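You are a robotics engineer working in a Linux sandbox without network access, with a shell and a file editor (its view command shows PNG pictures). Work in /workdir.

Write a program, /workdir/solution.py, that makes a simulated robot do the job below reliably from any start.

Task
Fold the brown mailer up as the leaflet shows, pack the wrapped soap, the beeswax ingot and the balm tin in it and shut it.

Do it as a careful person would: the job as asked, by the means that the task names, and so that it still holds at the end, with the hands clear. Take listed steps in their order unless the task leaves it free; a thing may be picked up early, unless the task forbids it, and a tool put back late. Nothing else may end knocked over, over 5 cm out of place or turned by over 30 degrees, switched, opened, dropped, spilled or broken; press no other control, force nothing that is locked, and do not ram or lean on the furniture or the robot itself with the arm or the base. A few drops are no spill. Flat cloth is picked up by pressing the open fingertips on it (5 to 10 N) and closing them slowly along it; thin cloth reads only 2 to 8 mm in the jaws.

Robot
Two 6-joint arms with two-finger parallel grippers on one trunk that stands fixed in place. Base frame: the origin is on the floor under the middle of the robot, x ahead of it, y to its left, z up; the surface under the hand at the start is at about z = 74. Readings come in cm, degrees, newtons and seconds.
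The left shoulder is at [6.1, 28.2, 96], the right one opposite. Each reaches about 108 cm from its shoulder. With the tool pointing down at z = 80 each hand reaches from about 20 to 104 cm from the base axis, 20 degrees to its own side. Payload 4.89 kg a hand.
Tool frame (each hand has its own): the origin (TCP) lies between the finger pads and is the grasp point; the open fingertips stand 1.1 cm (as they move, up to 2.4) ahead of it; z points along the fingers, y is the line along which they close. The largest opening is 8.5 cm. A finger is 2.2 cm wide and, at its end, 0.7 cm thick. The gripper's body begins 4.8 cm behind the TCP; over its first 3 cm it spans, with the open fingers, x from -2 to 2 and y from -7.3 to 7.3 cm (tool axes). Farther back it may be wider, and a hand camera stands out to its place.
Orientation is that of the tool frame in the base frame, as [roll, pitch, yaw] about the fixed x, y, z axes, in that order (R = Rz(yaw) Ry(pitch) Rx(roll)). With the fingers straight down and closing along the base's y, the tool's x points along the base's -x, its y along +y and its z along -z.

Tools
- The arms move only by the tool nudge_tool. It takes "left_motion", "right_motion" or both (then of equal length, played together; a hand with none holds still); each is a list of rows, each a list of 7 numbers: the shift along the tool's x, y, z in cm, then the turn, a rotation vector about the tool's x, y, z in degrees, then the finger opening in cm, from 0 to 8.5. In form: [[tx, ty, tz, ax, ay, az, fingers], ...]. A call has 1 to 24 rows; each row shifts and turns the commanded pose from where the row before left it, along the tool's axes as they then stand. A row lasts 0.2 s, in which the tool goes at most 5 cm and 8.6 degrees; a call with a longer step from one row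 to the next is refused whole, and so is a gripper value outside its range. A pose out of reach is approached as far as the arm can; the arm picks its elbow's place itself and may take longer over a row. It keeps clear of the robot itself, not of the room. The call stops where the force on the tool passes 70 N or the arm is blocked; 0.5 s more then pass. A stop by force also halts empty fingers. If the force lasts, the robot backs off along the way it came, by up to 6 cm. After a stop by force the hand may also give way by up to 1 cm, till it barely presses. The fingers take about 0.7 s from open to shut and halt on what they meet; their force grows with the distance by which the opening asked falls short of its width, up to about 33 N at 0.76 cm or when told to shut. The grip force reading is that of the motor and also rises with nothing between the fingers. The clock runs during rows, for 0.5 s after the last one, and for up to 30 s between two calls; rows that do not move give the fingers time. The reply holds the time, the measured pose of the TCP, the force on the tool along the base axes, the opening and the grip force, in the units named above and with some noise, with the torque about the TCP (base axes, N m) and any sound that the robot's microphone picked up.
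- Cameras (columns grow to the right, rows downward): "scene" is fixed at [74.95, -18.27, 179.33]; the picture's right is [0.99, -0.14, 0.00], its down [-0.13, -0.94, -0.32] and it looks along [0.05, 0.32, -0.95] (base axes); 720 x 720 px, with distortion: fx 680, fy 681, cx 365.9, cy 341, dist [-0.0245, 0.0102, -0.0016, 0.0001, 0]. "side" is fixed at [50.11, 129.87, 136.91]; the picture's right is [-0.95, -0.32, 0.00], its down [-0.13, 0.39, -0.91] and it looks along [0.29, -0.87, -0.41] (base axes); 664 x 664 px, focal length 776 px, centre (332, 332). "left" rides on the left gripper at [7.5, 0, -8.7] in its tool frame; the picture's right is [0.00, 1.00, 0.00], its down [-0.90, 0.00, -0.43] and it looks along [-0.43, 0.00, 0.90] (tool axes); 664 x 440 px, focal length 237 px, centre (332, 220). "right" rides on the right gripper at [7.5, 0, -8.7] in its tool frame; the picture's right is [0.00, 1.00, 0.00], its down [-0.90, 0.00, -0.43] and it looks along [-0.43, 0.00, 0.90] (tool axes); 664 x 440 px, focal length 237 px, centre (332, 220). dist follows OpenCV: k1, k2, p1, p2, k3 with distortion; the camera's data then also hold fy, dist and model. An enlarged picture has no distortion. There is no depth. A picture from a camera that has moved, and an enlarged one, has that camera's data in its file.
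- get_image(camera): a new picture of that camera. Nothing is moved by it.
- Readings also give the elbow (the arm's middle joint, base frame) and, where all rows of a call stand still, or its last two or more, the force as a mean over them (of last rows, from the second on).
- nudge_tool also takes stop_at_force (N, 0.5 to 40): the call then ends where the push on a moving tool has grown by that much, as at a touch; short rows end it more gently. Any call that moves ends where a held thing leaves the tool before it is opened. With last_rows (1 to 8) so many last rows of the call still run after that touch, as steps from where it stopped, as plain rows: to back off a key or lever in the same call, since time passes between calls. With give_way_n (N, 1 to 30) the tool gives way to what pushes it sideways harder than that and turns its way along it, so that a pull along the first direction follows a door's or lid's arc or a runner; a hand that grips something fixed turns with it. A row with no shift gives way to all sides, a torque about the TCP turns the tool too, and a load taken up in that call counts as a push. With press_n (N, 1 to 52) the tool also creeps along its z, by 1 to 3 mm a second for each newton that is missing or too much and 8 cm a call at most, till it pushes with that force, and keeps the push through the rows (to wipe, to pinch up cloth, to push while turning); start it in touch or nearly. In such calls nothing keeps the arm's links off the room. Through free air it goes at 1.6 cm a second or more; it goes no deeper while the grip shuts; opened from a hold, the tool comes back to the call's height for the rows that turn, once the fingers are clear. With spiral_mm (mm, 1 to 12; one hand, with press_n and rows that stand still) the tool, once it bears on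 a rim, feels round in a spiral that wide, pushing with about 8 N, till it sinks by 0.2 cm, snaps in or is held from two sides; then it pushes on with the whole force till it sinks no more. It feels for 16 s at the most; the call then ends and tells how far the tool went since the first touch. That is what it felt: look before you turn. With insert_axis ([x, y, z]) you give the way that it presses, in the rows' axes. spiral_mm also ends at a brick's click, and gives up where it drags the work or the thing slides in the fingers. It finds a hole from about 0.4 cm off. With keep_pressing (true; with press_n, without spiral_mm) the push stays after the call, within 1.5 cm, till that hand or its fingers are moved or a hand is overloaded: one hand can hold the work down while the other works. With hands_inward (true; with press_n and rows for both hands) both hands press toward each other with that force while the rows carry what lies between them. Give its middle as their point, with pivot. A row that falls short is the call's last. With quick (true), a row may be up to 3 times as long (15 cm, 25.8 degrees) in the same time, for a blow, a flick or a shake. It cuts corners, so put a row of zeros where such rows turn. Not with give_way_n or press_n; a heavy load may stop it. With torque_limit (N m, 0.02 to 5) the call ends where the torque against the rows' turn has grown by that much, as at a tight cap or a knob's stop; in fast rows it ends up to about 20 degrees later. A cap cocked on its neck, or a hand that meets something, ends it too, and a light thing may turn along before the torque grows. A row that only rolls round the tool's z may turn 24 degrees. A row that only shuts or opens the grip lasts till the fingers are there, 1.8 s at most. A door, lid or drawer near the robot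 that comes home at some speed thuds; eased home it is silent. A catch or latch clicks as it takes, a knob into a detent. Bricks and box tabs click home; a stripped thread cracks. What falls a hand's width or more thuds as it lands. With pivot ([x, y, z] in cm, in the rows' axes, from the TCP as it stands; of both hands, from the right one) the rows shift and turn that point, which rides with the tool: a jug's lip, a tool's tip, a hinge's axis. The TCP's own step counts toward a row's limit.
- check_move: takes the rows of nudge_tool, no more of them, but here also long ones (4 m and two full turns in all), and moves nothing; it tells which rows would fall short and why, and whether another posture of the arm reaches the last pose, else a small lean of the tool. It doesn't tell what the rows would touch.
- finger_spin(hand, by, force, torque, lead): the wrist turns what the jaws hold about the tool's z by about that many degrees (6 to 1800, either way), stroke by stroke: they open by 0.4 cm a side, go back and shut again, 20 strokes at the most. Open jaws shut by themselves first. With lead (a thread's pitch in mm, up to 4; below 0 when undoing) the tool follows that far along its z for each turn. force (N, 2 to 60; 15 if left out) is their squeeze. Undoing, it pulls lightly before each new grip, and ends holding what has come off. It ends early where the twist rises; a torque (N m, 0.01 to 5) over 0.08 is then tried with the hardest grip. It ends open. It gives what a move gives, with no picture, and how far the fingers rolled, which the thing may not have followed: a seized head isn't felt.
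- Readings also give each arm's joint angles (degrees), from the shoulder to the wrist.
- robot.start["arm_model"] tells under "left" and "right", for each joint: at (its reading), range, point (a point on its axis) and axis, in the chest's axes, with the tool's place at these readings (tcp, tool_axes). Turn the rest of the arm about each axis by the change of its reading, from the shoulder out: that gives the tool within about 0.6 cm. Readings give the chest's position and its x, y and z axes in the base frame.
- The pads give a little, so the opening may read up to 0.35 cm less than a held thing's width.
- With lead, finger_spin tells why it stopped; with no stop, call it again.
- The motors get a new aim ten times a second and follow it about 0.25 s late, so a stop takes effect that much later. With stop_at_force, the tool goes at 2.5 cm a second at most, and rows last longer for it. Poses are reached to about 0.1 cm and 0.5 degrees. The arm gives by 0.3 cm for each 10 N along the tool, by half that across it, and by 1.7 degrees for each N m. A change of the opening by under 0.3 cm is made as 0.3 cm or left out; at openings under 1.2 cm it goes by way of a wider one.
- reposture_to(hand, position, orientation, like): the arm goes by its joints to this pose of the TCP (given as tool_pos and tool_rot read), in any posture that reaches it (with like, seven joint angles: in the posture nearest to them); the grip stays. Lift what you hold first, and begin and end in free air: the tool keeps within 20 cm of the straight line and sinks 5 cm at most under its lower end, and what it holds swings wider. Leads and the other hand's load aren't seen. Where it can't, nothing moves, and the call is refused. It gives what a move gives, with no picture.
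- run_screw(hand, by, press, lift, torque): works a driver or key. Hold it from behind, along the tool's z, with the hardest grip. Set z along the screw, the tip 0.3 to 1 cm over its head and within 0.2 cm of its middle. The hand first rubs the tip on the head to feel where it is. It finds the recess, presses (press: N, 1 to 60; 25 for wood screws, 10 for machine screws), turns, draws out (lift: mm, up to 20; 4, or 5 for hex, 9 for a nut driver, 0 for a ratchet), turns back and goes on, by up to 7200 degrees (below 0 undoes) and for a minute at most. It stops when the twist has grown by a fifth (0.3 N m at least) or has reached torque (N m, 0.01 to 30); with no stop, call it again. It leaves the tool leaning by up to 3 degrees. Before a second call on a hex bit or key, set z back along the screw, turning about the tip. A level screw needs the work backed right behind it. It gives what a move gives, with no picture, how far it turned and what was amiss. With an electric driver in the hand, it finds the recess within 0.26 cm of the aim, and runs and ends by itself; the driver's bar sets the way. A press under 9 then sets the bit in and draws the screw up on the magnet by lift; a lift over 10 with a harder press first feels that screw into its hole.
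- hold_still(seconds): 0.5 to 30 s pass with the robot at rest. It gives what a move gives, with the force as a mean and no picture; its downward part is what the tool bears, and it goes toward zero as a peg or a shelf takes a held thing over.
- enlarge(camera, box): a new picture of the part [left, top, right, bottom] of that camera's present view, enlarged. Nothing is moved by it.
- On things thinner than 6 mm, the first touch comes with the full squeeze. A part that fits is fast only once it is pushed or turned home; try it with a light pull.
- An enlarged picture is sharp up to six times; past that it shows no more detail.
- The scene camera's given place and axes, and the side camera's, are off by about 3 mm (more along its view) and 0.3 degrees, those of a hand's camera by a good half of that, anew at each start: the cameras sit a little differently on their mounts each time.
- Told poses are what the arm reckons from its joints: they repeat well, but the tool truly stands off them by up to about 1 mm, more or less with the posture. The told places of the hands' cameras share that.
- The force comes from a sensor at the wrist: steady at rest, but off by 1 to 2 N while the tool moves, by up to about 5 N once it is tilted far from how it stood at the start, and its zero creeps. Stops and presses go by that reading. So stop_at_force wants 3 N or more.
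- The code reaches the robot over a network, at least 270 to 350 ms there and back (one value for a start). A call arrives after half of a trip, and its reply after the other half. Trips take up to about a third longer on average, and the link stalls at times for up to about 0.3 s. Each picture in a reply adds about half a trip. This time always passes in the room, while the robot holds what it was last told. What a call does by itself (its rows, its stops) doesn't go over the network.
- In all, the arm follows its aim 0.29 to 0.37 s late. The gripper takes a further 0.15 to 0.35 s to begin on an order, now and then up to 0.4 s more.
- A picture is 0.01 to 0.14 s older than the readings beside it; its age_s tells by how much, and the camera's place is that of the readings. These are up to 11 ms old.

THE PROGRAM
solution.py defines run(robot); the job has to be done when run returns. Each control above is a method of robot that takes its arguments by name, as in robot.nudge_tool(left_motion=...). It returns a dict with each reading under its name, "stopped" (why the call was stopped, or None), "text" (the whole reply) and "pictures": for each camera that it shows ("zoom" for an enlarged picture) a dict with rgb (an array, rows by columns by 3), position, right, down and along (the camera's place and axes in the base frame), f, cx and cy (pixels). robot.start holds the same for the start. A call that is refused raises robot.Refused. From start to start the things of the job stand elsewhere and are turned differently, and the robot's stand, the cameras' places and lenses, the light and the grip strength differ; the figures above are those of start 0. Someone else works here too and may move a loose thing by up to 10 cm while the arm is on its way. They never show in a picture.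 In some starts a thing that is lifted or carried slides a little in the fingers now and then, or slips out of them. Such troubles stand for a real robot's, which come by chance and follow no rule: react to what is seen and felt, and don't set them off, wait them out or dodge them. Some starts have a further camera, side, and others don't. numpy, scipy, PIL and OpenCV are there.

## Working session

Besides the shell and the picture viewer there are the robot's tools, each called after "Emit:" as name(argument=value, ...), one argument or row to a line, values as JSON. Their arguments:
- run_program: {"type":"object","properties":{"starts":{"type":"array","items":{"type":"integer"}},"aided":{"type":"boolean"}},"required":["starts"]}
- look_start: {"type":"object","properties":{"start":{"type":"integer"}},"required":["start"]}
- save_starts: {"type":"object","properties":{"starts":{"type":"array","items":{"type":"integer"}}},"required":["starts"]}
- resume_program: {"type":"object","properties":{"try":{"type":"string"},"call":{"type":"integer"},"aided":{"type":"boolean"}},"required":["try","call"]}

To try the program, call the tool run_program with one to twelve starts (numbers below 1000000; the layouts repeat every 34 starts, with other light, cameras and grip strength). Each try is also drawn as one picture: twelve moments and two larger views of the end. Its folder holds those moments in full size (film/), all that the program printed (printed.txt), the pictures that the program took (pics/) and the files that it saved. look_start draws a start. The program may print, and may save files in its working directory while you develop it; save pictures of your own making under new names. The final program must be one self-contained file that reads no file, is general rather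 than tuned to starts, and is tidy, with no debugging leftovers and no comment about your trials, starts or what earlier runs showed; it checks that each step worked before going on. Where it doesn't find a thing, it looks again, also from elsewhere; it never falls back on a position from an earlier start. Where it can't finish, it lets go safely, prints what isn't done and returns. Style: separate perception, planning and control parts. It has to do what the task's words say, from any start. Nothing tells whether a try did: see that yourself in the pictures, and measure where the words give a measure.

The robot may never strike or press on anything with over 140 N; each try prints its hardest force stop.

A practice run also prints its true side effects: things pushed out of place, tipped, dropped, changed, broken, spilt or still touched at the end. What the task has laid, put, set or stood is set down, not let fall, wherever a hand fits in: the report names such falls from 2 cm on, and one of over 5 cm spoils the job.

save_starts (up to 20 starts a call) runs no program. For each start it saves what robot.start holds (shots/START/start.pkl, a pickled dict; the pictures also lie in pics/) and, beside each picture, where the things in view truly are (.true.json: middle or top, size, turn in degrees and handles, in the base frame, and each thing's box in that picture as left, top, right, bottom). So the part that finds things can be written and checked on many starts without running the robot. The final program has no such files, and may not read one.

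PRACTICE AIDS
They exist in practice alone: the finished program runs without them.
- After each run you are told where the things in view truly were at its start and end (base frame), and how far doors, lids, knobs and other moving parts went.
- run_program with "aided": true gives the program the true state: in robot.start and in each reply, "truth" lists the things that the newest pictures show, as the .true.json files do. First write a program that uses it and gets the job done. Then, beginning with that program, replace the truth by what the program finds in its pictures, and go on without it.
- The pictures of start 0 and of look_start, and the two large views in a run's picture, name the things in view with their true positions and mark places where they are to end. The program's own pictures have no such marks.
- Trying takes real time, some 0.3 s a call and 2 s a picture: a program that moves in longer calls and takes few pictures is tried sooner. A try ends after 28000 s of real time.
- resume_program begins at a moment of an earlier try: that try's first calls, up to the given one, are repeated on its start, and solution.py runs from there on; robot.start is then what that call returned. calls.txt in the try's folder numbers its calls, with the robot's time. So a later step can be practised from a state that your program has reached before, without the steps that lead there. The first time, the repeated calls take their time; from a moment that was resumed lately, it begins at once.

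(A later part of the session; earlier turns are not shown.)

```bash
cd /workdir; cat src/c_plan.py src/b_ctrl.py
```

```text
# ============================================================================
# Planning: where the mailer goes, and poses of the hands (in the box frame, unless said otherwise)
# ============================================================================

FLOOR_INSET = 3.5  # of the floor's middle from the table's edge, while the tray is folded
ARM_BASE = {s: np.array([6.0, -s * 42.0, 96.0]) for s in SIDES}
REACH = 91.0  # from its arm's base, of a hand that points down at the table


def lookouts(z):
    """Places in the base frame from which to survey the table, and the hand cameras that help from there."""
    yield {s: [tip_at((50, 22 - s * 42, z + 14), DOWNWARD)] for s in SIDES}, ()
    for x, spread in ((72, 28), (64, 40), (78, 18)):
        yield {s: [tip_at((x, 12 - s * spread, z + 32), DOWNWARD, OPEN)] for s in SIDES}, HAND.values()


def bare_spot(desk, box, board):
    """A point on the table, handy for the right hand, that is clear of the blank and the board."""
    spots = desk.to_world(at_height(grid((-20, 22), (4, 24), 2)))
    return spots[np.argmax(np.minimum(cdist(spots, box.to_world(BLANK)).min(1), off_board(board, spots)))]


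def calibrating(box, s, roll):
    """Hand high beside the blank, in the base frame; seeing it from two rolls tells how the camera is mounted."""
    x, y, z = box.to_world((0, 4, 22))
    return tip_at((min(x, 76) - 8, y - s * 18, z), rot(UP, s * roll) @ DOWNWARD, OPEN)


def folding_station(desk, board):
    """The blank's front hangs over the table's edge, as far to the right as the board leaves room for it and a hand."""
    swept = along_outline([(26, -8, 0), (26, 8, 0), (22, 8, 0), (22, 17, 0), (16.5, 17, 0), (16.5, 26, 0)], 0.5, False)
    stations = [Frame(*desk.to_world((u, FLOOR_INSET, 0)), desk.yaw) for u in sweep(-22, -33.5, 0.5)]
    return next((frame for frame in stations if off_board(board, frame.to_world(swept)).min() > 0.2), stations[-1])


def packing_station(desk, folding):
    """The tray stands wholly on the table, where the right hand reaches into it."""
    return Frame(*desk.to_world((max(desk.to_local(folding.origin)[0], -24), 12.5, 0)), desk.yaw)


def edge_at(desk, box, u):
    """The v at which the table's edge passes under the mailer at u."""
    return -desk.to_local(box.to_world((u, 0, 0)))[1]


def standing_by(s, z=12):
    """Hand beside the mailer's front corner, its camera on the mailer."""
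    return tip_at((s * 24, -9, z), from_side(s, -20, 40))


def caging(s, way, clear, z):
    """Closed hand in the corner between an ear and a side strip; `way` picks the diagonal."""
    return standing_at(s * (15.75 + PAD_THICKNESS + clear), s * way * (6.45 + PAD_HALF_WIDTH + clear), z, leaning())


def carry_route(start, goal, board, way):
    """Frames through which the caged blank goes, swinging out to the left as far as the board makes it."""
    swept = np.vstack([BLANK, tip_of(caging(RIGHT, way, 1.5, 0))])
    for swing in (0, 2, 4, 6, 8):
        route = [Frame(*(start.origin + k * (goal.origin - start.origin) + V * swing * min(1, 5 * k, 3 * (1 - k))),
                       start.yaw + np.clip(1.25 * k - 0.25 * (swing > 0), 0, 1) * wrap(goal.yaw - start.yaw))
                 for k in np.linspace(0, 1, 16)[1:]]
        if min(off_board(board, frame.to_world(swept)).min() for frame in route[2:]) > 1.5:
            break
    return route + [goal]


def cage_room(box, board, way):
    """How much reach and clearance the hands have to spare when they cage the blank; below 0 they cannot."""
    tips = {s: box.to_world(tip_of(caging(s, way, 1.2, 0))) for s in SIDES}
    return min(off_board(board, tips[RIGHT]) - 1.8, *(REACH - np.linalg.norm((tips[s] - ARM_BASE[s])[:2]) for s in SIDES))


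def cage_way(box, board, station):
    """A diagonal across which the blank can be caged, or 0."""
    ways = (1, -1) if wrap(box.yaw - station.yaw) < -25 else (-1, 1)
    return next((way for way in ways if cage_room(box, board, way) > 0), 0)


def drawn_nearer(desk, box, board):
    """Where to drag a blank that cannot be caged as it lies."""
    def merit(goal):
        room = min(6, max(cage_room(goal, board, way) for way in (1, -1)))
        cramped = min(0, off_board(board, goal.to_world(BLANK)).min() - 2, desk.to_local(goal.origin)[1] - 8)
        return room + 3 * cramped - 0.05 * np.linalg.norm(goal.origin - box.origin)

    return max((Frame(*(box.origin + shift), box.yaw) for shift in at_height(grid((-12, 4), (-10, 10), 2))), key=merit)


def seesaw(z):
    """Hand over the front wall, which overhangs the table: pressing it down lifts the far end of the blank."""
    return standing_at(3, -10.8, z, leaning(-30, 20))


def under_flap(u, z):
    return standing_at(u, 27.7, z, leaning(180, 62, -V))


def raising_back(a):
    azimuth, tilt = np.interp(a, (90, 120), (180, 130)), np.interp(a, (40, 90, 120), (62, 50, 25))
    u, v = np.interp(a, (120, 134), (-7, -1)), np.interp(a, (120, 134), (27.7, 18))
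    return against("flap" if v > 25.64 else "lid", {"back": a, "lid": np.interp(v, (16, 27), (2, 8))}, u, v,
                   leaning(azimuth, tilt, rot(UP, azimuth) @ V))


def raising_front(a, box_y):
    """The farther left the mailer lies, the less the hand leans to the front, where its arm would meet the trunk."""
    azimuth = np.interp(box_y, (28, 33), (-42, -36))
    return against("front", {"front": a}, 7.0, np.interp(a, (0, 30), (-12.4, -11.6)), from_side(RIGHT, azimuth, 63))


def turning_ear(s, ear, a):
    way, azimuths = (-1, (-35, -22, -10, 12)) if ear == "front ear" else (1, (38, 8, -18, -28))
    return against((ear, s), {"front": 83, "back": 83, (ear, s): a}, s * 14.3, way * 9.6,
                   from_side(s, np.interp(a, (-15, 25, 70, 150), azimuths), 59))


def diagonal(s):
    return leaning(0, 0, rot(UP, s * 45) @ -U)


def lifting(s, a, edge):
    """Hand under the part of a side strip that overhangs the table's edge (at v = edge), raised by a."""
    v = edge - 0.4 - (finger_points(0) @ from_side(s, -20, 60)[1]).max() + np.interp(a, (13, 30), (0, 0.6))
    return against(("inner", s), {("outer", s): a}, s * np.interp(a, (5, 25), (23.0, 22.6)), v,
                   from_side(s, np.interp(a, (25, 80), (-20, -12)), np.interp(a, (25, 84), (60, 28))))


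def rolling(s, b):
    """Open hand whose inner finger has turned the inner wall by b while the other comes down outside."""
    angles = {("outer", s): np.interp(b, (-70, -10, 20, 90, 135), (26, 86, 96, 96, 90)),
              ("top", s): np.clip(b, 0, 90), ("inner", s): max(b - 90, 0)}
    finger = panel_point(("inner", s), angles, s * np.interp(b, (90, 150), (22.6, 23.0)), 1.5, -0.33)
    tilt = np.interp(b, (-60, 0, 60, 100, 140), (50, 25, 18, 12, 0))
    R = rot(U, 25) @ from_side(s, 0, tilt)
    if b > 90:
        outside = np.interp(b, (90, 110, 140), (13.5, 12.5, 10.5))
        gap = np.clip((outside - s * finger[0] - 0.33) / cos(tilt), 0, OPEN)
    else:
        gap = np.interp(b, (-25, 0), (0, OPEN))
    return tip_at(finger - s * R[:, 1] * (0.33 + gap / 2), R, gap)


def on_ears(s, z, gap):
    """Hand that lies across both ears of a side, its fingers' lower edges at height z over them."""
    R = leaning(90 - s * 94, 78, rot(UP, -s * 4) @ (s * V))
    return tip_at(np.array([s * 10.4, 0, z]) + R[:, 2] * 0.8 + R[:, 0] * PAD_HALF_WIDTH, R, gap)


def astride(s, z, gap, offset=0.0, tilt=0):
    """Hand astride a side wall, leaning toward the front, the lowest corner of its fingertips at height z."""
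    upright = standing_at(s * (9.98 + offset), 1.5, z, rot(U, 25) @ from_side(s, 0, 0), gap)
    return Pose(upright.p, rot(V, s * tilt) @ upright.R, gap)


def holding_wall(s, z=4.0, gap=0.9):
    """Hand that pinches the front part of a side wall."""
    return standing_at(s * 9.98, -2.5, z, rot(U, 25) @ from_side(s, 0, 0), gap)


PACKING_AXES = leaning(-90, 20)


def packing(u, v, z, gap=0.0):
    """Hand that closes along u and leans to the front, clear of the upright lid."""
    return standing_at(u, v, z, PACKING_AXES, gap)


def carrying(good, u, v, z):
    return squeezing(packing(u, v, z, good.width))


def grip_axes(good, spot, box, attempt):
    """Tool axes, in the base frame, with which a good can be taken across its width, the handiest first.

    A round good is tried from another side on each attempt. Leaning toward the shoulder lengthens the reach.
    """
    boxed = over_floor(box, spot.origin)
    if good.period == 180:
        turns = sorted(wrap(spot.yaw - box.yaw + np.array([0, 180])), key=lambda turn: abs(turn - 15))
    else:
        turns = [0 if boxed else (0, 45, -45)[attempt % 3]]
    axis = np.cross(UP, ARM_BASE[RIGHT] - spot.origin)
    return [rot(axis, lean) @ rot(UP, box.yaw + turn) @ PACKING_AXES
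            for lean in (0, 5, 10, 15) for turn in turns if abs(turn) < (40 if boxed else 140)]


def overlooking(box, point):
    """Hand whose camera looks into the tray if the point lies there, and else at the table around the point."""
    u, v, _ = box.to_local(point)
    return packing(0, -1, 13, OPEN) if over_floor(box, point) else packing(max(u, 23), np.clip(v - 6, -10, 14), 22, OPEN)


def grasping(spot, R, z, gap):
    """Hand over a good, in the base frame, its fingertips z above what the good lies on."""
    return standing_at(*(spot.origin + UP * z), R, gap)


def is_stowed(good, spot, box, aside):
    """Whether a good lies in the tray where the wings and the flap pass it and, if asked, leaves the middle free."""
    u, v, _ = box.to_local(spot.to_world(at_height(good.outline))).T
    return np.abs(u).max() < 8.9 and -5.2 < v.min() and v.max() < 6.4 and (not aside or abs(u.mean()) > 4.4)


def folding_wing(s, a):
    """Hand whose front finger has turned a wing by a, while the other finger backs up the lid."""
    name, angles = ("wing", s), {**TRAY, ("wing", s): a}
    R = leaning(90 - s * 90, 62, -s * V)
    Rp, t = panel_motion(name, angles)
    finger = np.array([(x, y, z) for x in (-PAD_HALF_WIDTH, PAD_HALF_WIDTH)
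                       for y in (0, s * PAD_THICKNESS) for z in (0, -1.0)]) @ R.T
    spot = Rp @ [s * 13.5, 19.8, 0] + t - Rp[:, 2] * (finger @ Rp[:, 2]).max()
    behind = panel_point("lid", angles, 0, 19.8, 0)[1] + np.interp(a, (90, 130), (1.0, 0.1))
    gap = max(behind - spot[1], 0)
    return tip_at(spot + V * gap / 2, R, gap)


def folding_flap(a, gap=0.0, back=0.0):
    away = np.array([-sin(20), cos(20), 0])
    return gripping("flap", {**TRAY, "flap": a}, -2 + back * away[0], 28.3 + back * away[1], away, -U, gap)


def backstop():
    """Closed hand behind the back wall, so that the box does not slide while the flap is tucked."""
    return against("back", {"back": 91}, 7.0, 11.2, from_side(RIGHT, 15, 58), clear=-0.1)


OVER_LID = leaning(-100, 22, V)


def tucking(lid, flap, clear=0.0):
    """Hand astride the lid's front edge: its front finger turns the flap in, the other follows the lid."""
    return against("flap", {"back": 91, "lid": lid, "flap": flap}, 1.0, 29.3, OVER_LID, 4.8, clear, finger=-1)


def shutting(lid, clear=0.0):
    """Open hand whose rear finger bears on the lid."""
    return against("lid", {"back": 90, "lid": lid}, 1.0, 22.3, OVER_LID, OPEN, clear, finger=1)


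# What each fold may leave behind, the wanted outcome first.

def wall_outcomes(wall):
    return [{wall: angle} for angle in ({"back": 78, "front": 81}[wall], 53, 28, 0)]


def ear_outcomes(s):
    return [{"back": 73, "front": 75, ("front ear", s): front, ("back ear", s): back}
            for front, back in ((84, 82), (84, 0), (0, 82), (45, 45), (0, 0))]


def strip_outcomes(s):
    return [side_folds(s, 84, 42), side_folds(s, 75, 3, 16), side_folds(s, 80)]


def side_outcomes(s, first):
    locked = {**TRAY, **side_folds(-s, 75)} if first else TRAY
    return [locked, side_folds(s, 84, 52, 40, 65), side_folds(s, 84, 53, 30), *strip_outcomes(s)]


def half_rolled(s, first):
    return {"back": 80, "front": 80, **side_folds(s, 105, 93, 55, 12)} if first else side_folds(s, 90, 90, 57, 11)


def wing_outcomes(s):
    return [{("wing", s): angle} for angle in (88, 45, 0)]


FLAP_OUTCOMES = [{"flap": angle} for angle in (55, 28, 0)]
LID_OUTCOMES = [{"back": 91, "lid": lid, "flap": flap} for lid, flap in ((91, 89), (66, 108), (45, 65), (22, 60), (0, 55))]


# ============================================================================
# Control
# ============================================================================

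class Failure(Exception):
    """A step could not be done."""


class Arms:
    """Moves both hands through absolute poses, keeping account of what was commanded."""

    MAX_ROWS = 24
    TOUCH, GRIP_EMPTY = "as much as was asked", "held thing left the tool"

    def __init__(self, robot):
        self.robot, self.reading, self.clicks = robot, robot.start, 0
        self.commanded = {s: self.measured(s)._replace(gap=float(np.clip(self.gap(s), 0, OPEN))) for s in SIDES}

    def gap(self, side):
        return self.reading[HAND[side] + "_finger_gap"]

    def measured(self, side):
        R = Rotation.from_euler("xyz", self.reading[HAND[side] + "_tool_rot"], degrees=True).as_matrix()
        return Pose(np.array(self.reading[HAND[side] + "_tool_pos"], float), R, self.gap(side))

    def wait(self, seconds):
        self.reading = self.robot.hold_still(seconds=seconds)

    def reaches(self, side, poses):
        rows = self._rows([self.commanded[side], *poses])
        return "fall short" not in self.robot.check_move(**{HAND[side] + "_motion": rows})["text"]

    def move(self, paths, speed=4.5, turn=8.0, **options):
        """Play the paths ({side: poses}) together, at up to `speed` cm and `turn` degrees a row.

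        True if a touch that was asked for ended them.
        """
        steps, restarts = self._steps(paths, speed, turn), 0
        while steps:
            stopped = self._play(steps[:self.MAX_ROWS], options)
            if not stopped:
                steps = steps[self.MAX_ROWS:]
            elif self.TOUCH in stopped:
                return True
            elif self.GRIP_EMPTY in stopped and restarts < 6:
                # Fingers that were pressed apart on the card spring together as they lift: go on from here.
                row = int(re.search(r"row (\d+)", stopped).group(1))
                rest = steps[min(row, len(steps)) - 1:]
                steps, restarts = self._steps({s: [step[s] for step in rest] for s in paths}, speed, turn), restarts + 1
            else:
                raise Failure("the arm was stopped: " + stopped)
        return False

    def _steps(self, paths, speed, turn):
        steps, now = [], {s: self.commanded[s] for s in paths}
        for i in range(max(map(len, paths.values()))):
            goal = {s: path[min(i, len(path) - 1)] for s, path in paths.items()}
            need = max(max(np.linalg.norm(goal[s].p - now[s].p) / speed,
                           angle_between(now[s], goal[s]) / turn) for s in paths)
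            count = max(1, int(np.ceil(need - 1e-6)))
            steps += [{s: blend(now[s], goal[s], k / count) for s in paths} for k in range(1, count + 1)]
            now = goal
        return steps

    def _play(self, steps, options):
        tracks = {s: [self.commanded[s]] + [step[s] for step in steps] for s in steps[0]}
        rows = {HAND[s] + "_motion": self._rows(track) for s, track in tracks.items()}
        self.reading = self.robot.nudge_tool(**rows, **options)
        stopped = self.reading["stopped"]
        self.clicks += self.reading["text"].count("click")
        if not stopped:
            self.commanded.update({s: track[-1] for s, track in tracks.items()})
        elif self.TOUCH in stopped:
            self.commanded.update({s: self._nearest(track, self.measured(s).p) for s, track in tracks.items()})
        else:
            self.commanded = {s: self.measured(s)._replace(gap=self.commanded[s].gap) for s in SIDES}
        if "out of reach" in self.reading["text"]:
            raise Failure("a pose was out of reach")
        return stopped

    @staticmethod
    def _rows(track):
        return [np.hstack([a.R.T @ (b.p - a.p), turn_between(a.R, b.R), np.clip(b.gap, 0, OPEN)]).tolist()
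                for a, b in zip(track, track[1:])]

    @staticmethod
    def _nearest(track, point):
        options = []
        for a, b in zip(track, track[1:]):
            step = b.p - a.p
            options.append(blend(a, b, np.clip((point - a.p) @ step / (step @ step + 1e-12), 0, 1)))
        return min(options, key=lambda pose: np.linalg.norm(pose.p - point))
```

```bash
cd /workdir; cat src/f_job.py
```

```text
class Job:
    """The steps of the job, each with its check."""

    STIFFNESS = 22.0  # newtons for each cm that a hand is told to go into what it presses on
    SET_TIME = 7  # seconds for which a crease is held bent

    def __init__(self, robot):
        self.arms, self.eyes = Arms(robot), Eyes(robot)
        self.station = None  # where the mailer is being worked on
        self.load = None  # the good in the right hand
        self.free_side = LEFT  # of the tray, for the next good

    def steps(self):
        fold = partial(partial, self.fold)
        return [
            ("find the things", self.survey),
            ("bring the blank to the table's edge", partial(self.settle, (-23, 23), 0.7)),
            ("raise the back wall", fold(self.raise_back, wall_outcomes("back"), overhang=(3,))),
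            ("raise the front wall", fold(self.raise_front, wall_outcomes("front"), overhang=(7,))),
            *((f"turn in the {HAND[s]} ears", fold(partial(self.turn_ears, s), ear_outcomes(s))) for s in SIDES),
            *((f"roll and lock the {HAND[s]} side wall",
               fold(partial(self.build_side, s, s == RIGHT), side_outcomes(s, s == RIGHT), overhang=(s * 23,)))
              for s in (RIGHT, LEFT)),
            ("bring the tray onto the table", self.move_in),
            *((f"pack the {good.name}", partial(self.pack, good, good is not INGOT)) for good in (SOAP, TIN, INGOT)),
            *((f"fold the {HAND[s]} wing", fold(partial(self.fold_wing, s), wing_outcomes(s))) for s in (RIGHT, LEFT)),
            ("fold the tuck flap", fold(self.fold_flap, FLAP_OUTCOMES)),
            ("shut the lid", fold(self.shut, LID_OUTCOMES)),
        ]

    # ---------------------------------------------------- moving and checking

    def go(self, paths, **options):
        """Move the hands through poses in the box frame."""
        return self.arms.move({s: [self.eyes.box.pose(pose) for pose in path] for s, path in paths.items()}, **options)

    def at(self, side):
        return self.eyes.box.local_pose(self.arms.commanded[side])

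    def over(self, side, pose, height):
        """A path to the pose that crosses at no less than the height."""
        return [raised(self.at(side), height), raised(pose, height), pose]

    def lift(self, side, height):
        self.go({side: [raised(self.at(side), height)]})

    def confirm(self, *outcomes):
        """Look at the mailer in the middle of a step; the step is broken off if the mailer has gone astray."""
        before = self.eyes.box
        if not self.eyes.watch(outcomes) or not self.eyes.box.near(before, 1.5, 6):
            raise Failure("the mailer is not where it was")

    def inspect(self, *outcomes):
        """Stand the hands by and look at the mailer, from higher up if it is not seen at first."""
        for height in (12, 26):
            self.arms.move({s: [self.station.pose(standing_by(s, height))] for s in SIDES})
            if self.eyes.watch(outcomes):
                return
        raise Failure("the mailer is not to be seen in any shape that it should have")

    def attempt(self, action):
        """Do an action; if that goes wrong, let go and return False."""
        try:
            action()
            return True
        except Failure as trouble:
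            print("Setback:", trouble)
            self.let_go()
            return False

    def fold(self, action, outcomes, overhang=()):
        """Repeat a fold till the pictures show the first of its outcomes."""
        stages = [{**self.eyes.folds, **change} for change in outcomes]
        for _ in range(3):
            self.settle(overhang)
            self.attempt(action)
            self.inspect(*stages)
            if self.eyes.shows({name: outcomes[0][name] for name in outcomes[-1]}):
                return
        raise Failure("the fold does not hold")

    def let_go(self):
        """Set down what is held, loosen the fingers and draw both hands back, up and out to the sides."""
        if self.holds_load():
            self.go({RIGHT: [raised(self.at(RIGHT), 9), carrying(self.load, 19, -2, 9)]}, speed=3)
            self.set_down(19, -2)
        self.load, paths = None, {}
        for s in SIDES:
            pose, gap = self.arms.commanded[s], self.arms.gap(s)
            pose = pose._replace(gap=min(gap + 2, OPEN) if gap > 0.15 else 0)
            back = shifted(pose, -6 * pose.R[:, 2])
            paths[s] = [pose] * 3 + [back, raised(back, self.eyes.table + 12)]
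            if self.station:
                short = max(0, 24 - s * self.station.to_local(tip_of(back))[0])
                paths[s].append(shifted(paths[s][-1], self.station.R[:, 0] * s * short))
        self.arms.move(paths, speed=2.5)

    def press(self, side, spot, height, force):
        """Press the card onto the table with the hand at that pose."""
        self.go({side: self.over(side, shifted(spot, UP * 1.2), height)})
        self.go({side: [shifted(spot, -UP * force / self.STIFFNESS)]}, speed=0.5)

    def hold_floor(self, side, u, v, R, gap, force):
        spot = standing_at(u, v, CARD, R, gap)
        self.go({side: self.over(side, raised(spot, 12), 12)})
        self.confirm()
        self.press(side, spot, 0, force)
        self.confirm()

    def pinch_wall(self, s):
        self.go({s: self.over(s, holding_wall(s, 9, 3.2), 13)})
        self.confirm()
        self.go({s: [holding_wall(s, 9, 3.2), holding_wall(s, 4, 3.2)] + [squeezing(holding_wall(s))] * 3})
        if not 0.5 < self.arms.gap(s) < 1.5:
            raise Failure("the side wall is not in the fingers")

    def hold_wall(self, s):
        self.pinch_wall(s)
        self.go({s: [squeezing(holding_wall(s, 3.1))]}, speed=0.3)

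    def free_wall(self, s):
        self.go({s: [squeezing(holding_wall(s))] + [holding_wall(s, 4, 3.2)] * 3
                 + [holding_wall(s, 9, 3.2), shifted(holding_wall(s, 13, 3.2), (s * 6, -2, 0))]})

    # ---------------------------------------------------- finding and placing

    def survey(self):
        eyes = self.eyes
        for poses, hand_cameras in lookouts(eyes.table):
            self.arms.move(poses)
            if eyes.find_layout(hand_cameras):
                self.feel_table()
                views = []
                for roll in (55, -55):
                    self.arms.move({s: [calibrating(eyes.box, s, roll)] for s in SIDES})
                    views += eyes.mailer_views()
                if eyes.calibrate(views):
                    self.station = folding_station(eyes.desk, eyes.board)
                    return
        raise Failure("the blank and the order board were not found")

    def feel_table(self):
        probe = tip_at(bare_spot(self.eyes.desk, self.eyes.box, self.eyes.board), DOWNWARD)
        self.arms.move({RIGHT: [shifted(probe, UP * z) for z in (12, 3.5)]})
        if not self.arms.move({RIGHT: [shifted(probe, -UP * 3.5)]}, speed=0.3, stop_at_force=5):
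            raise Failure("the table was not felt")
        self.eyes.table = tip_of(self.arms.measured(RIGHT))[2]
        self.arms.move({RIGHT: [shifted(probe, UP * 12)]})

    def settle(self, overhang=(), slack=1.2):
        """Bring the mailer to its station; at each u of `overhang` it has to stand out over the edge as planned."""
        eyes = self.eyes
        for _ in range(9):
            if eyes.box.near(self.station, 1.5 * slack, 6) and all(
                    abs(edge_at(eyes.desk, eyes.box, u) + FLOOR_INSET) < slack for u in overhang):
                return
            self.attempt(self.shift_mailer)
            self.inspect()
        raise Failure("the mailer could not be brought to its place")

    def move_in(self):
        self.station = packing_station(self.eyes.desk, self.station)
        self.settle()

    def shift_mailer(self):
        eyes = self.eyes
        locked = [s for s in SIDES if eyes.folds.get(("inner", s)) == 90]
        if locked:
            self.slide(locked[0])
        elif any(eyes.folds.values()):
            self.drag(self.station)
        elif way := cage_way(eyes.box, eyes.board, self.station):
            self.carry_blank(way)
        else:
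            self.drag(drawn_nearer(eyes.desk, eyes.box, eyes.board))

    def carry_blank(self, way):
        """Set a finger on the table in each of two opposite corners of the blank, and slide it between them."""
        self.go({s: [caging(s, way, 1.2, 6)] for s in SIDES})
        self.confirm()
        self.go({s: [caging(s, way, 1.2, z) for z in (6, 1.5)] for s in SIDES})
        self.go({s: [caging(s, way, clear, -0.25) for clear in (1.2, 1.2, 0.2, 0.2)] for s in SIDES}, speed=0.7)
        route = carry_route(self.eyes.box, self.station, self.eyes.board, way)
        self.arms.move({s: [frame.pose(caging(s, way, 0.2, -0.25)) for frame in route] for s in SIDES}, speed=1.0, turn=3)
        self.eyes.box = self.station
        self.go({s: [caging(s, way, 1.0, -0.1), caging(s, way, 1.0, 4), caging(s, way, 4, 14)] for s in SIDES}, speed=2.5)

    def drag(self, goal):
        """Press on the floor and move the hand; the mailer follows it part of the way."""
        self.arms.move({RIGHT: [self.station.pose(standing_by(RIGHT))]})
        self.hold_floor(LEFT, 0, 1, self.eyes.box.R.T @ DOWNWARD, OPEN, 14)
        pressing, self.eyes.box = self.at(LEFT), goal
        self.go({LEFT: [pressing]}, speed=1.0, turn=3)
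        self.lift(LEFT, 14)

    def slide(self, s):
        self.pinch_wall(s)
        self.eyes.box = self.station
        self.go({s: [squeezing(holding_wall(s))]}, speed=1.0, turn=3)
        self.free_wall(s)

    # ------------------------------------------------------- folding the tray

    def raise_back(self):
        """Tip the blank's far end up, slip a finger under the flap, and swing the back wall over by its lid."""
        self.go({RIGHT: self.over(RIGHT, seesaw(1.2), 8), LEFT: self.over(LEFT, under_flap(-12, 1.5), 8)})
        self.go({RIGHT: [seesaw(-1.3)] * 2}, speed=0.4)
        self.go({LEFT: [under_flap(-7.0, 1.5)]}, speed=1.5)
        self.go({RIGHT: [seesaw(1)]}, speed=0.4)
        self.press(RIGHT, standing_at(2, 0.8, CARD, leaning(-90, 15), OPEN), 3, 28)
        self.go({LEFT: [raising_back(a) for a in [*sweep(4, 75, 6), *sweep(69, 25, 7)]]})
        self.press(RIGHT, standing_at(20, 1.1, CARD, leaning(0, 15, -V), 7), 3, 35)
        self.confirm(*wall_outcomes("back"))
        if not self.eyes.folds["back"]:
            raise Failure("the finger did not get under the flap")
        self.go({LEFT: [raising_back(a) for a in sweep(25, 143, 4)]})
        self.arms.wait(self.SET_TIME)
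        self.go({LEFT: [raising_back(a) for a in sweep(143, 76, 4)]})
        self.go({LEFT: [shifted(self.at(LEFT), (-14, 2, 0))], RIGHT: [raised(self.at(RIGHT), 8)]})

    def raise_front(self):
        self.hold_floor(LEFT, -4.5, 1, leaning(180, 45), 0, 28)
        finger = partial(raising_front, box_y=self.eyes.box.origin[1])
        self.go({RIGHT: [tip_at((20, -12, 10), leaning(-20, 35)), *(shifted(finger(-14), (0, -2.6, z)) for z in (7, 0))]})
        self.go({RIGHT: [finger(a) for a in sweep(-14, 147, 7)]})
        self.arms.wait(self.SET_TIME)
        self.go({RIGHT: [finger(a) for a in sweep(147, 75, 7)]})
        self.go({RIGHT: [shifted(finger(75), by) for by in ((2, -3, 3), (12, -3, 12))],
                 LEFT: [raised(self.at(LEFT), 3), tip_at((-20, -2, 12), leaning(180, 30))]})

    def turn_ears(self, s):
        self.hold_floor(-s, -s * 2, 0, leaning(-90, 8), OPEN, 35)
        self.bend_ears(s)
        self.lift(-s, 12)

    def bend_ears(self, s):
        for ear, way in (("front ear", -1), ("back ear", 1)):
            finger, start = partial(turning_ear, s, ear), max(-14, self.eyes.angles[ear, s] - 30)
            self.go({s: [shifted(finger(start), by) for by in ((s * 7, way, 3), (s * 3, way / 2, 0.5), (0, 0, 0))]})
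            self.go({s: [finger(a) for a in sweep(start, 150, 10)]})
            self.arms.wait(self.SET_TIME - 1)
            self.go({s: [finger(a) for a in sweep(150, 70, 12)] + [shifted(finger(70), (s * 8, 0, 3))]})

    def build_side(self, s, first):
        if self.eyes.folds.get(("inner", s)):
            raise Failure("the side wall has sprung open")
        self.hold_floor(-s, -s * (3.5 if first else 3.0), 0, diagonal(-s), 7 if first else 6, 45 if first else 40)
        # Ears that have splayed out over the outer wall would wedge it down.
        if min(self.eyes.angles[ear, s] for ear in ("front ear", "back ear")) < 79:
            self.bend_ears(s)
        self.lift_strip(s)
        self.roll_strip(s, first)
        self.lock_tabs(s, first)

    def lift_strip(self, s):
        """Break the outer wall's crease from under the overhang, so that the strip stays up by itself."""
        finger = partial(lifting, s, edge=edge_at(self.eyes.desk, self.eyes.box, s * 23))
        self.go({s: self.over(s, shifted(finger(-4), (s * 3.5, -0.5, 0)), 6) + [finger(-4)]})
        self.go({s: [finger(a) for a in sweep(-4, 90, 6)]})
        self.go({s: [finger(a) for a in sweep(90, 42, 8)] + [shifted(finger(42), (s * 3, 0, 0))]})
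        self.confirm(*strip_outcomes(s))
        if not self.eyes.shows({("outer", s): 42}):
            raise Failure("the side strip has not risen")

    def roll_strip(self, s, first):
        """Roll the strip over the ears. On the first side, the other hand keeps the far ears down meanwhile."""
        self.go({s: [shifted(rolling(s, -60), (s * 2, 0, 0))] + [rolling(s, b) for b in sweep(-60, 63, 5)]})
        self.lift(-s, 10)
        if first:
            self.go({-s: [tip_at((-s * 16, -4, 12), leaning(180, 30), OPEN), shifted(on_ears(-s, 10, OPEN), (-s * 6, -2, 0)),
                          on_ears(-s, 9, OPEN), on_ears(-s, 7.8, OPEN)]})
        else:
            self.go({-s: [tip_at((-s * 18, -4, 13), leaning(-90, 10), 5)]})
        self.confirm(half_rolled(s, first))
        if first:
            self.go({-s: [on_ears(-s, z, gap) for z, gap in ((6.9, 8.5), (6.6, 7.5), (6.25, 6.5), (5.95, 5.6))]}, speed=0.15)
        self.go({s: [rolling(s, b) for b in sweep(63, 150, 4)]})

    def lock_tabs(self, s, first):
        """Push the rolled wall down till its tabs click into their slots."""
        clicks = self.arms.clicks
        for eased in (6.35, 6.5, 6.65, 6.35):
            # Pressed past upright, the front and back walls would stand in the rolled wall's way.
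            self.go({s: [astride(s, 1.8, 2.2, -0.6)] * 3, -s: [on_ears(-s, eased, 5.6) if first else self.at(-s)]})
            width = self.squeeze_wall(s)
            for gap, force in ((width - 0.04, 30), (width + 0.15, 55)):
                self.go({s: [astride(s, 1.5, gap)] * 3})
                self.go({s: [astride(s, 1.0 - force / self.STIFFNESS, gap)] * 2}, speed=0.3)
            self.go({s: [astride(s, 1.6, gap)]})
            if self.arms.clicks > clicks:
                break
        other = self.at(-s)
        self.go({s: [astride(s, 1.6, 4)] * 2 + [shifted(astride(s, 9, 4), (0, -3, 0)), tip_at((s * 20, -6, 14), leaning(-90, 10), 4)],
                 -s: [other] * 2 + [shifted(other, (0, 0, 2)), shifted(other, (-s * 8, 0, 4))]})

    def squeeze_wall(self, s):
        """Squeeze the inner wall onto the outer one, rocking it while its tabs catch on the floor. Gives its width."""
        self.go({s: [squeezing(astride(s, 1.8, 0.9))] * 4})
        for _ in range(4):
            if self.arms.gap(s) > 1.1:
                self.go({s: [squeezing(astride(s, 1.8, 0.9, tilt=t)) for t in (4, 8, 10, 10, 5, 0, -4, -6, -3, 0)]})
        if not 0.5 < self.arms.gap(s) <= 1.1:
            raise Failure("the side wall does not close up")
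        return self.arms.gap(s)

    # ---------------------------------------------------------------- packing

    def pack(self, good, aside):
        """Fetch a good till it is seen lying in the tray: by a side wall if `aside`, else in the middle."""
        point = self.eyes.board.origin
        for attempt in range(8):
            spot = self.seek(good, point)
            if is_stowed(good, spot, self.eyes.box, aside):
                self.free_side = LEFT if self.eyes.box.to_local(spot.origin)[0] > 0 else RIGHT
                self.go({RIGHT: [standing_by(RIGHT)]})
                return
            if not self.attempt(partial(self.fetch, good, spot, self.free_side if aside else 0, attempt)):
                self.inspect()
                self.settle()
            point = tip_of(self.arms.commanded[RIGHT])
        raise Failure(f"the {good.name} does not come to lie in the tray")

    def seek(self, good, likely):
        """Look for a good at the likely point first, then on the board, in the tray and around the board."""
        eyes = self.eyes
        board = eyes.board.origin
        for point in (likely, board, eyes.box.origin, *(board + (x, y, 0) for x, y in ((-14, 6), (14, 6), (0, -14)))):
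            boxed = over_floor(eyes.box, point)
            past_wing = [packing(23, -3, 14, OPEN)] if boxed != (tip_of(self.at(RIGHT))[0] < 12) else []
            self.go({RIGHT: [raised(self.at(RIGHT), 13), *past_wing, overlooking(eyes.box, point)]})
            for look in (partial(eyes.view, "right"), partial(eyes.close_up, point)):
                if spot := eyes.find_good(good, look(), *((eyes.box.origin, 9, 0.5) if boxed else (point, 20, 0.2))):
                    return spot
        raise Failure(f"the {good.name} is not to be seen")

    def fetch(self, good, spot, side, attempt):
        """Take a good and lay it in the tray; this ends early if the good has moved or slips."""
        if not self.pick(good, spot, attempt):
            return
        u, v = side * 2.2, 1.4 if good is TIN else 0.35
        if not over_floor(self.eyes.box, spot.origin):
            for path in ([(23, -2, 5)], [(19, -2, 9), (u, -1, 9)]):
                if self.holds_load():
                    self.go({RIGHT: [carrying(good, *point) for point in path]}, speed=3)
            if self.holds_load():
                self.confirm()
        if self.holds_load():
            self.go({RIGHT: [carrying(good, u, v, min(7.5, lowest(self.at(RIGHT))))]}, speed=3)
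        if self.holds_load() and self.set_down(u, v) and side:
            self.push_aside(good, side, v)
        self.load = None

    def pick(self, good, spot, attempt):
        """Feel down astride a good, see that it is still there, and lift it. False if it was not."""
        arms, eyes, wide = self.arms, self.eyes, good.width + 2.4
        for R in grip_axes(good, spot, eyes.box, attempt):
            if arms.reaches(RIGHT, [grasping(spot, R, z, wide) for z in (5, 0)]):
                break
        else:
            raise Failure(f"the {good.name} is out of reach")
        arms.move({RIGHT: [shifted(grasping(spot, R, 11, wide), (-4, 0, 0)), grasping(spot, R, 5, wide)]})
        seen = eyes.find_good(good, eyes.view("right"), spot.origin, 4, 0.5)
        if not seen or not seen.near(spot, 1.5, 10, good.period):
            return False
        arms.move({RIGHT: [grasping(seen, R, 4.5, wide)]})
        arms.move({RIGHT: [grasping(seen, R, -1.2, wide)]}, speed=0.3, stop_at_force=4)
        ground = lowest(arms.commanded[RIGHT]) - seen.origin[2]
        still = eyes.fit_good(good, eyes.view("right"), place_of(seen), 0.55)
        if ground > 1.2 or not still or not still.near(seen, 1.0, 10, good.period):
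            return False
        grip = grasping(seen, R, ground + 0.25, good.width)
        arms.move({RIGHT: [grip._replace(gap=wide)] + [squeezing(grip)] * 2})
        self.load = good
        if not self.holds_load():
            self.load = None
            arms.move({RIGHT: [grip._replace(gap=wide)] * 3})
            return False
        arms.move({RIGHT: [shifted(squeezing(grip), UP * 3.6)]}, speed=1.5)
        return True

    def holds_load(self):
        return self.load is not None and abs(self.arms.gap(RIGHT) - self.load.width) < 0.45

    def set_down(self, u, v):
        """Lower the load till it bears on something, and let it go. True if it was set on the floor."""
        good = self.load
        for _ in range(2):
            if lowest(self.at(RIGHT)) > 1.4:
                self.go({RIGHT: [carrying(good, u, v, -0.6)]}, speed=0.3, stop_at_force=4)
        down, held = self.at(RIGHT), self.holds_load()
        height, gap = lowest(down), good.width + 0.8
        if held and height > 4.5:
            raise Failure(f"the {good.name} is caught on something")
        self.load = None
        self.go({RIGHT: [shifted(down, UP * 0.05, gap)] * 2 + [packing(u, v, height + 2.7, gap)]}, speed=1.5)
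        return held and height < 1.4

    def push_aside(self, good, s, v):
        """The hand has no room beside a wall, so a good set down near the middle is pushed there with a fingertip."""
        start, end = s * (0.8 - good.width / 2), s * (7.4 - good.width - PAD_THICKNESS)
        self.go({RIGHT: [packing(start, v, 3.4)] * 4 + [packing(start, v, 0.6)]}, speed=1.5)
        self.go({RIGHT: [packing(end, v, 0.6)] * 2}, speed=0.4)
        self.go({RIGHT: [packing(end - s * 0.6, v, 0.8), packing(end - s * 1.0, v, 3)]}, speed=1.5)

    # ---------------------------------------------------------------- closing

    def fold_wing(self, s):
        self.hold_wall(-s)
        hand = partial(folding_wing, s)
        self.go({s: [shifted(hand(0), (s * 9, -4, 1)), shifted(hand(-20), (s * 7, 0, 0)), hand(-20)]})
        self.go({s: [hand(a) for a in [*sweep(-20, 45, 7), *sweep(51, 152, 6)]]})
        self.arms.wait(self.SET_TIME)
        self.go({s: [hand(a) for a in sweep(152, 76, 7)] + [shifted(hand(76), (s * 7, 0, 2))]})
        self.free_wall(-s)

    def fold_flap(self):
        self.hold_wall(RIGHT)
        start = self.eyes.angles["flap"]
        self.go({LEFT: [shifted(self.at(LEFT), (0, 8, 12)), shifted(folding_flap(start, 3, 7), (-5, 0, 0)),
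                        folding_flap(start, 3, 6), folding_flap(start, 3)] + [folding_flap(start)] * 3})
        if self.arms.gap(LEFT) < 0.12:
            raise Failure("the flap is not in the fingers")
        self.go({LEFT: [folding_flap(a) for a in sweep(start, 95, 5)]})
        self.arms.wait(self.SET_TIME)
        self.go({LEFT: [folding_flap(a) for a in sweep(95, 55, 5)] + [folding_flap(55, 3)] * 3 + [folding_flap(55, 3, 7)]})
        self.free_wall(RIGHT)

    def shut(self):
        """Lead the flap down inside the front wall, then push the lid home."""
        stop = backstop()
        self.go({RIGHT: [shifted(stop, by) for by in ((15, -6, 6), (12, 1, 4), (4, 1, 0), (0, 1, 0), (0, 0, 0))]})
        self.confirm()
        start = self.eyes.angles["lid"], self.eyes.angles["flap"]
        course = [start] + [q for q in ((15, 75), (33, 98), (48, 114), (60, 118), (68, 112)) if q[0] > start[0]]
        self.go({LEFT: [shifted(tucking(*start, 5), (-4, -3, 0)), tucking(*start, 3), tucking(*start, 0.3)]})
        self.go({LEFT: [tucking(*q) for a, b in zip(course, course[1:]) for q in np.linspace(a, b, 7)]})
        self.confirm(LID_OUTCOMES[1])
        self.go({LEFT: [shutting(69)]}, speed=0.4)
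        self.go({LEFT: [shutting(a) for a in sweep(69, 97, 3)]}, speed=0.25, stop_at_force=12)
        self.arms.wait(self.SET_TIME)
        self.go({LEFT: [shifted(self.at(LEFT), UP * 2), shifted(shutting(90, 10), (-18, 0, 0))],
                 RIGHT: [shifted(self.at(RIGHT), by) for by in ((1, 1.5, 0), (14, 0, 10))]})


def run(robot):
    job = Job(robot)
    steps = job.steps()
    for index, (_, step) in enumerate(steps):
        try:
            step()
        except (Failure, robot.Refused) as trouble:
            print(f"Giving up: {trouble}. Not done:", "; ".join(what for what, _ in steps[index:]))
            try:
                job.let_go()
            except (Failure, robot.Refused) as further:
                print("The hands could not be drawn clear:", further)
            return
    print("The mailer is folded, packed and shut.")
```

```bash
cd /workdir; cat src/x_dev.py mkres.py lgs lg lk.py pt.py; ls runs | tail -20
```

```text
# ---- development only ----
import sys,pickle,copy,traceback
np.set_printoptions(precision=2, suppress=True, linewidth=200)
_LOG=open('log.txt','w')
def log(*a): _print(*a,file=_LOG,flush=True)
_print=print
def print(*a): _print(*a); log('PRINT',*a)
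TRUE={'front wall':'front','back wall':'back','lid':'lid','tuck flap':'flap'}
for _s in SIDES:
    for _k,_n in (('front ear','front ear'),('back ear','back ear'),('outer wall','outer'),('wall top','top'),('inner wall','inner'),('lid wing','wing')): TRUE[HAND[_s]+' '+_k]=(_n,_s)
def short(k): return k if isinstance(k,str) else 'LR'[k[1]>0]+k[0].replace('front ','f').replace('back ','b')
def where():
    f=sys._getframe(); o=[]
    while f:
        if isinstance(f.f_locals.get('self'),Job) and f.f_code.co_name not in('go','lift','attempt','fold','<genexpr>'): o.append(f.f_code.co_name)
        f=f.f_back
    return '<'.join(o[:2])
class Spy:
    def __init__(s,r):
        s._r=r; s.start=r.start; s.Refused=r.Refused; s.n=0; s.T={}; s.fresh={}; s.note(r.start); s.job=None; s.npics=0; s.looks=[]; s.pics=[]; s.states={}
    def note(s,r):
        if r.get('truth'):
            s.fresh.update({t['name']:t for t in r['truth']}); s.T.update(s.fresh)
    def angles(s): return {TRUE[k[13:]]:t['now'] for k,t in s.fresh.items() if k[13:] in TRUE and 'now' in t}
    def __getattr__(s,name):
        def call(**kw):
            r=getattr(s._r,name)(**kw); s.n+=1; s.note(r)
            o=f'[{s.n}] {where()}'
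            if name in ('get_image','enlarge'):
                s.pics.append((kw['camera'],s.npics,{k:v for k,v in list(r['pictures'].values())[0].items() if k!='rgb'},r.get(kw['camera']+'_finger_gap'))); s.npics+=1
                return r
            elif name in ('nudge_tool','hold_still'):
                st=r['stopped'] or ''
                o+=f" t={r['clock']} {'TOUCH' if 'as much as was asked' in st else 'LEFT-TOOL' if 'held thing left' in st else st}"
                f=s.job.eyes.box or Frame(0,0,0,0)
                for h in ('left','right'):
                    F=np.array(r[h+'_contact_force'])
                    if h+'_motion' in kw or np.linalg.norm(F)>6:
                        R=Rotation.from_euler('xyz',r[h+'_tool_rot'],degrees=True).as_matrix(); g=r[h+'_finger_gap']
                        o+=f" | {h[0]} {f.to_local(tip_of(Pose(np.array(r[h+'_tool_pos']),R,g)))} F{np.round(F@f.R).astype(int)} g{g} p{r[h+'_joint angles'][0]:.0f}"
                ex=[l for l in r['text'].split('\n') if not l.startswith(('left_','right_','clock','chest','stopped')) and 'joints allow' not in l]
                if ex and name=='nudge_tool': o+=' '+str(ex)
            else: o+=' '+name+' '+r['text'][:100]
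            log(o)
            return r
        return call
    def true_frame(s):
        m=s.fresh.get('brown mailer'); ref={'':(0,0),' front wall':(0,-6.4),' back wall':(0,6.4),' left outer wall':(-10.32,0),' right outer wall':(10.32,0)}
        if not m: return None
        A=[];Q=[]
        for k,v in ref.items():
            t=s.fresh.get('brown mailer'+k)
            if t: A.append(v); Q.append((t.get('pivot') or t['centre'])[:2])
        yaw=m['yaw']; c=complex(*m['centre'][:2])
        if len(A)>=3:
            A=np.array(A)@[1,1j]; Q=np.array(Q)@[1,1j]; y2=np.degrees(np.angle(((Q-Q.mean())*np.conj(A-A.mean())).sum()))
            yaw=yaw+np.clip(wrap(y2-yaw),-0.5,0.5); c=Q.mean()-np.exp(1j*np.radians(yaw))*A.mean()
        return Frame(c.real,c.imag,74.0,yaw)
    def state(s):
        j=s.job; e=j.eyes; fr=lambda f:f and (*map(float,f.origin),float(f.yaw))
        return dict(table=float(e.table),mounts={k:list(map(float,v)) for k,v in e.mounts.items()},desk=fr(e.desk),board=fr(e.board),box=fr(e.box),folds=dict(e.folds),angles={k:round(float(v),1) for k,v in e.angles.items()},station=fr(j.station),free_side=j.free_side)
    def record(s,kind,before,**more):
        t=s.true_frame()
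        s.looks.append(dict(kind=kind,n=s.n,tag=where(),pics=s.pics,before=before,after=s.state(),frame=t and (*t.origin,t.yaw),angles=s.angles(),truth=dict(s.fresh),**more))
        s.pics=[]; s.fresh={}; pickle.dump(s.looks,open('looks.pkl','wb'))
SPY=None; TRACE=[]
def traced(fn,get):
    def g(*a,**k):
        r=fn(*a,**k); TRACE.append(get(r)); return r
    return g
search=traced(search,lambda r:f's{r[1]:.2f}'); share=traced(share,lambda r:f'={r:.2f}'); follow=traced(follow,lambda r:f'{(r.support-.4).sum():.0f}')
def watched(name):
    fn=getattr(Eyes,name); depth=[0]
    def g(e,*a):
        if sys._getframe(1).f_code.co_name=='find_good': return fn(e,*a)
        TRACE.clear(); before=SPY.state(); r=fn(e,*a); o=f'[{SPY.n}] LOOK {where()} {name} '+' '.join(TRACE)
        if name in('find_good','fit_good'):
            t=SPY.fresh.get(a[0].name); o+=f" {a[0].name} {a[1].camera} -> {r and place_of(r)} box {r and e.box.to_local(r.origin)}"
            if t and r: o+=f" err {r.origin[:2]-t['centre'][:2]} {wrap(r.yaw+90-t['yaw'],a[0].period):.0f}"
            elif t: o+=f" true {t['centre']} {t['yaw']}"
            SPY.record(name,before,good=a[0].name,args=a[2:])
        else:
            t=SPY.true_frame(); A=SPY.angles(); o+=f' -> {r} {place_of(e.box)}'
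            if t: o+=f' err {t.to_local(e.box.origin)[:2]} {wrap(e.box.yaw-t.yaw):.1f}'
            if name=='watch':
                keys=[k for k in (a[0][0] if a[0] else {}) if any(c.get(k)!=a[0][0][k] for c in a[0]) or len(a[0])==1]
                o+=' '+' '.join(f"{short(k)}={e.folds.get(k)}:{e.angles.get(k,0):.0f}"+(f'({A[k]:.0f})' if k in A else '') for k in keys)
            else: o+=f' desk {place_of(e.desk)} board {place_of(e.board)} table {e.table:.2f}'
            SPY.record(name,before,outcomes=a[0] if name=='watch' else None)
        log(o); return r
    setattr(Eyes,name,g)
for _n in ('find_layout','calibrate','watch','find_good','fit_good'): watched(_n)
_init,_steps,_run=Job.__init__,Job.steps,run
RESUME=None
def _new_init(j,robot):
    _init(j,robot); SPY.job=j
    if RESUME:
        e=j.eyes; S=RESUME['state']; e.table=S['table']; e.mounts={k:np.array(v) for k,v in S['mounts'].items()}; e.folds=S['folds']; e.angles=S['angles']
        e.desk,e.board,e.box,j.station=(Frame(*S[k]) for k in('desk','board','box','station')); j.free_side=S['free_side']; e.overview=e.view('scene')
def _new_steps(j):
    def mark(i,w,f):
        def g():
            log(f'STEP {i} {w} after call {SPY.n}'); SPY.states[i]=(SPY.n,SPY.state()); pickle.dump(SPY.states,open('states.pkl','wb')); f()
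        return w,g
    st=_steps(j)
    if 'dev_steps' in globals(): st=dev_steps(j,st)
    st=[mark(i,w,f) for i,(w,f) in enumerate(st)]
    return st[RESUME['step']:RESUME['end']] if RESUME else st
Job.__init__,Job.steps=_new_init,_new_steps
def run(robot):
    global SPY
    SPY=Spy(robot)
    try: _run(SPY)
    except Exception as e:
        log(traceback.format_exc()); print('CRASH',repr(e))
"""python3 mkres.py RUN look-call|s<step> [end]  -> prints the RESUME line"""
import sys,pickle
from lk import *
run,k=sys.argv[1:3]
if k[0]=='s':
    n,S=pickle.load(open(f'runs/{run}/states.pkl','rb'))[int(k[1:])]; step=int(k[1:]); end=int(sys.argv[3])
else:
    l=at(run,int(k)); n,S,step,end=l['n'],l['after'],0,99
print(f'# {run} call {n}\nRESUME=dict(state={S!r},step={step},end={end})')
#!/bin/bash
# brief: setbacks, notable stops, weakest looks
for r in /workdir/runs/$1*; do echo "== $(basename $r) $(tail -n1 $r/calls.txt)"; grep -E "PRINT|Traceback|Error|stopped in|-> False|-> None" $r/log.txt | sed 's/  */ /g' | cut -c1-170 | head -${2:-12}
echo "  clicks: $(grep click $r/log.txt | awk '{print $1}' | xargs)  squeezes: $(grep -c squeeze_wall $r/log.txt) ears2: $(grep -c 'bend_ears<build' $r/log.txt) picks: $(grep -c 'pick<fetch.*TOUCH' $r/log.txt) drags: $(grep -c '] drag<' $r/log.txt) min share: $(grep ' watch ' $r/log.txt | grep -o '=0\.[0-9]* ->' | sort | head -1)"
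done
#!/bin/bash
for r in /workdir/runs/$1*; do echo $r; find $r -name log.txt | xargs tail -n ${2:-+1} | sed 's/ rt=[0-9.]*//; s/brown mailer //g; s/  */ /g' | cut -c1-${3:-220}; done
"""loader for recorded looks"""
import pickle,glob,json,os
import numpy as np, cv2
from PIL import Image
def load(run):
    run=glob.glob(f'/workdir/runs/{run}')[0]
    L=pickle.load(open(run+'/looks.pkl','rb'))
    fs=[f for f in sorted(glob.glob(run+'/pics/*.png')) if '/000_' not in f]
    for l in L:
        l['files']=[fs[i] for c,i,d,g in l['pics']]; l['run']=os.path.basename(run)
    return L
def at(run,n): return min(load(run),key=lambda l:abs(l['n']-n))
def pic(l,k):
    d=dict(l['pics'][k][2]); d['rgb']=np.array(Image.open(l['files'][k]).convert('RGB')); return d
def sheet(ims,cols,w,out='/workdir/pics/m.png',labels=None):
    ims=[cv2.resize(i,(w,int(i.shape[0]*w/i.shape[1])),interpolation=cv2.INTER_AREA if i.shape[1]>w else cv2.INTER_CUBIC) for i in ims]
    h=max(i.shape[0] for i in ims); rows=(len(ims)+cols-1)//cols
    W=np.zeros((rows*h,cols*w,3),np.uint8)
    for k,i in enumerate(ims):
        if i.ndim==2: i=np.dstack([i]*3)
        i=np.ascontiguousarray(i)
        if labels: cv2.putText(i,str(labels[k]),(3,14),0,0.45,(255,0,0),1,cv2.LINE_AA)
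        W[k//cols*h:k//cols*h+i.shape[0],k%cols*w:k%cols*w+w]=i
    Image.fromarray(W).save(out)
if __name__=='__main__':
    import sys
    ims=[];lab=[]
    for a in sys.argv[2:]:
        run,n=a.split(':'); l=at(run,int(n))
        for k in range(len(l['pics'])): ims.append(pic(l,k)['rgb']); lab.append(f"{run} {l['n']} {l['pics'][k][0]}")
    sheet(ims,3,int(sys.argv[1]),labels=lab)
import sys,time
for _f in ('a_geom','d_see','c_plan'): exec(open(f'/workdir/src/{_f}.py').read())
from lk import *
np.set_printoptions(precision=2,suppress=True,linewidth=200)
def short(k): return k if isinstance(k,str) else 'LR'[k[1]>0]+k[0].replace('front ','f').replace('back ','b')
def views(l): return [View(c,pic(l,k),np.array(l['after']['mounts'][c]),g) for k,(c,i,d,g) in enumerate(l['pics'])]
def draw(v,model,k=2,screens=()):
    im=cv2.resize(v.picture['rgb'],None,fx=k,fy=k,interpolation=cv2.INTER_CUBIC)
    e=contour(model,v.eye,screens=screens); x,y,ok=v.project(e.points)
    for a,b,f in zip(x[ok],y[ok],e.free[ok]): cv2.circle(im,(int(((a+.5)*k-.5)*16),int(((b+.5)*k-.5)*16)),18,(255,0,0) if f else (0,80,255),-1,cv2.LINE_AA,4)
    return im
def eyes_of(l,which='before'):
    e=Eyes(None); S=l[which]; e.table=S['table']; e.mounts={k:np.array(v) for k,v in S['mounts'].items()}; e.folds=dict(S['folds']); e.angles=dict(S['angles'])
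    e.desk,e.board,e.box=(S[k] and Frame(*S[k]) for k in('desk','board','box')); V_=views(l); e.mailer_views=lambda:V_; return e
def shot(n):
    st=pickle.load(open(f'/workdir/shots/{n}/start.pkl','rb')); T={}
    for f in glob.glob(f'/workdir/shots/{n}/pics/*.true.json'):
        j=json.load(open(f)); j=j if isinstance(j,list) else j.get('things',j)
        for t in j: T[t['name']]=t
    return st,T
LAY=json.load(open('/workdir/layouts.json'))
046_start15
046_start16
046_start23
046_start29
046_start7
047_start12
047_start16
047_start19
047_start29
048_start12
048_start16
048_start19
048_start29
049_start29
050_start29
051_start11
051_start12
051_start19
051_start25
051_start29
```

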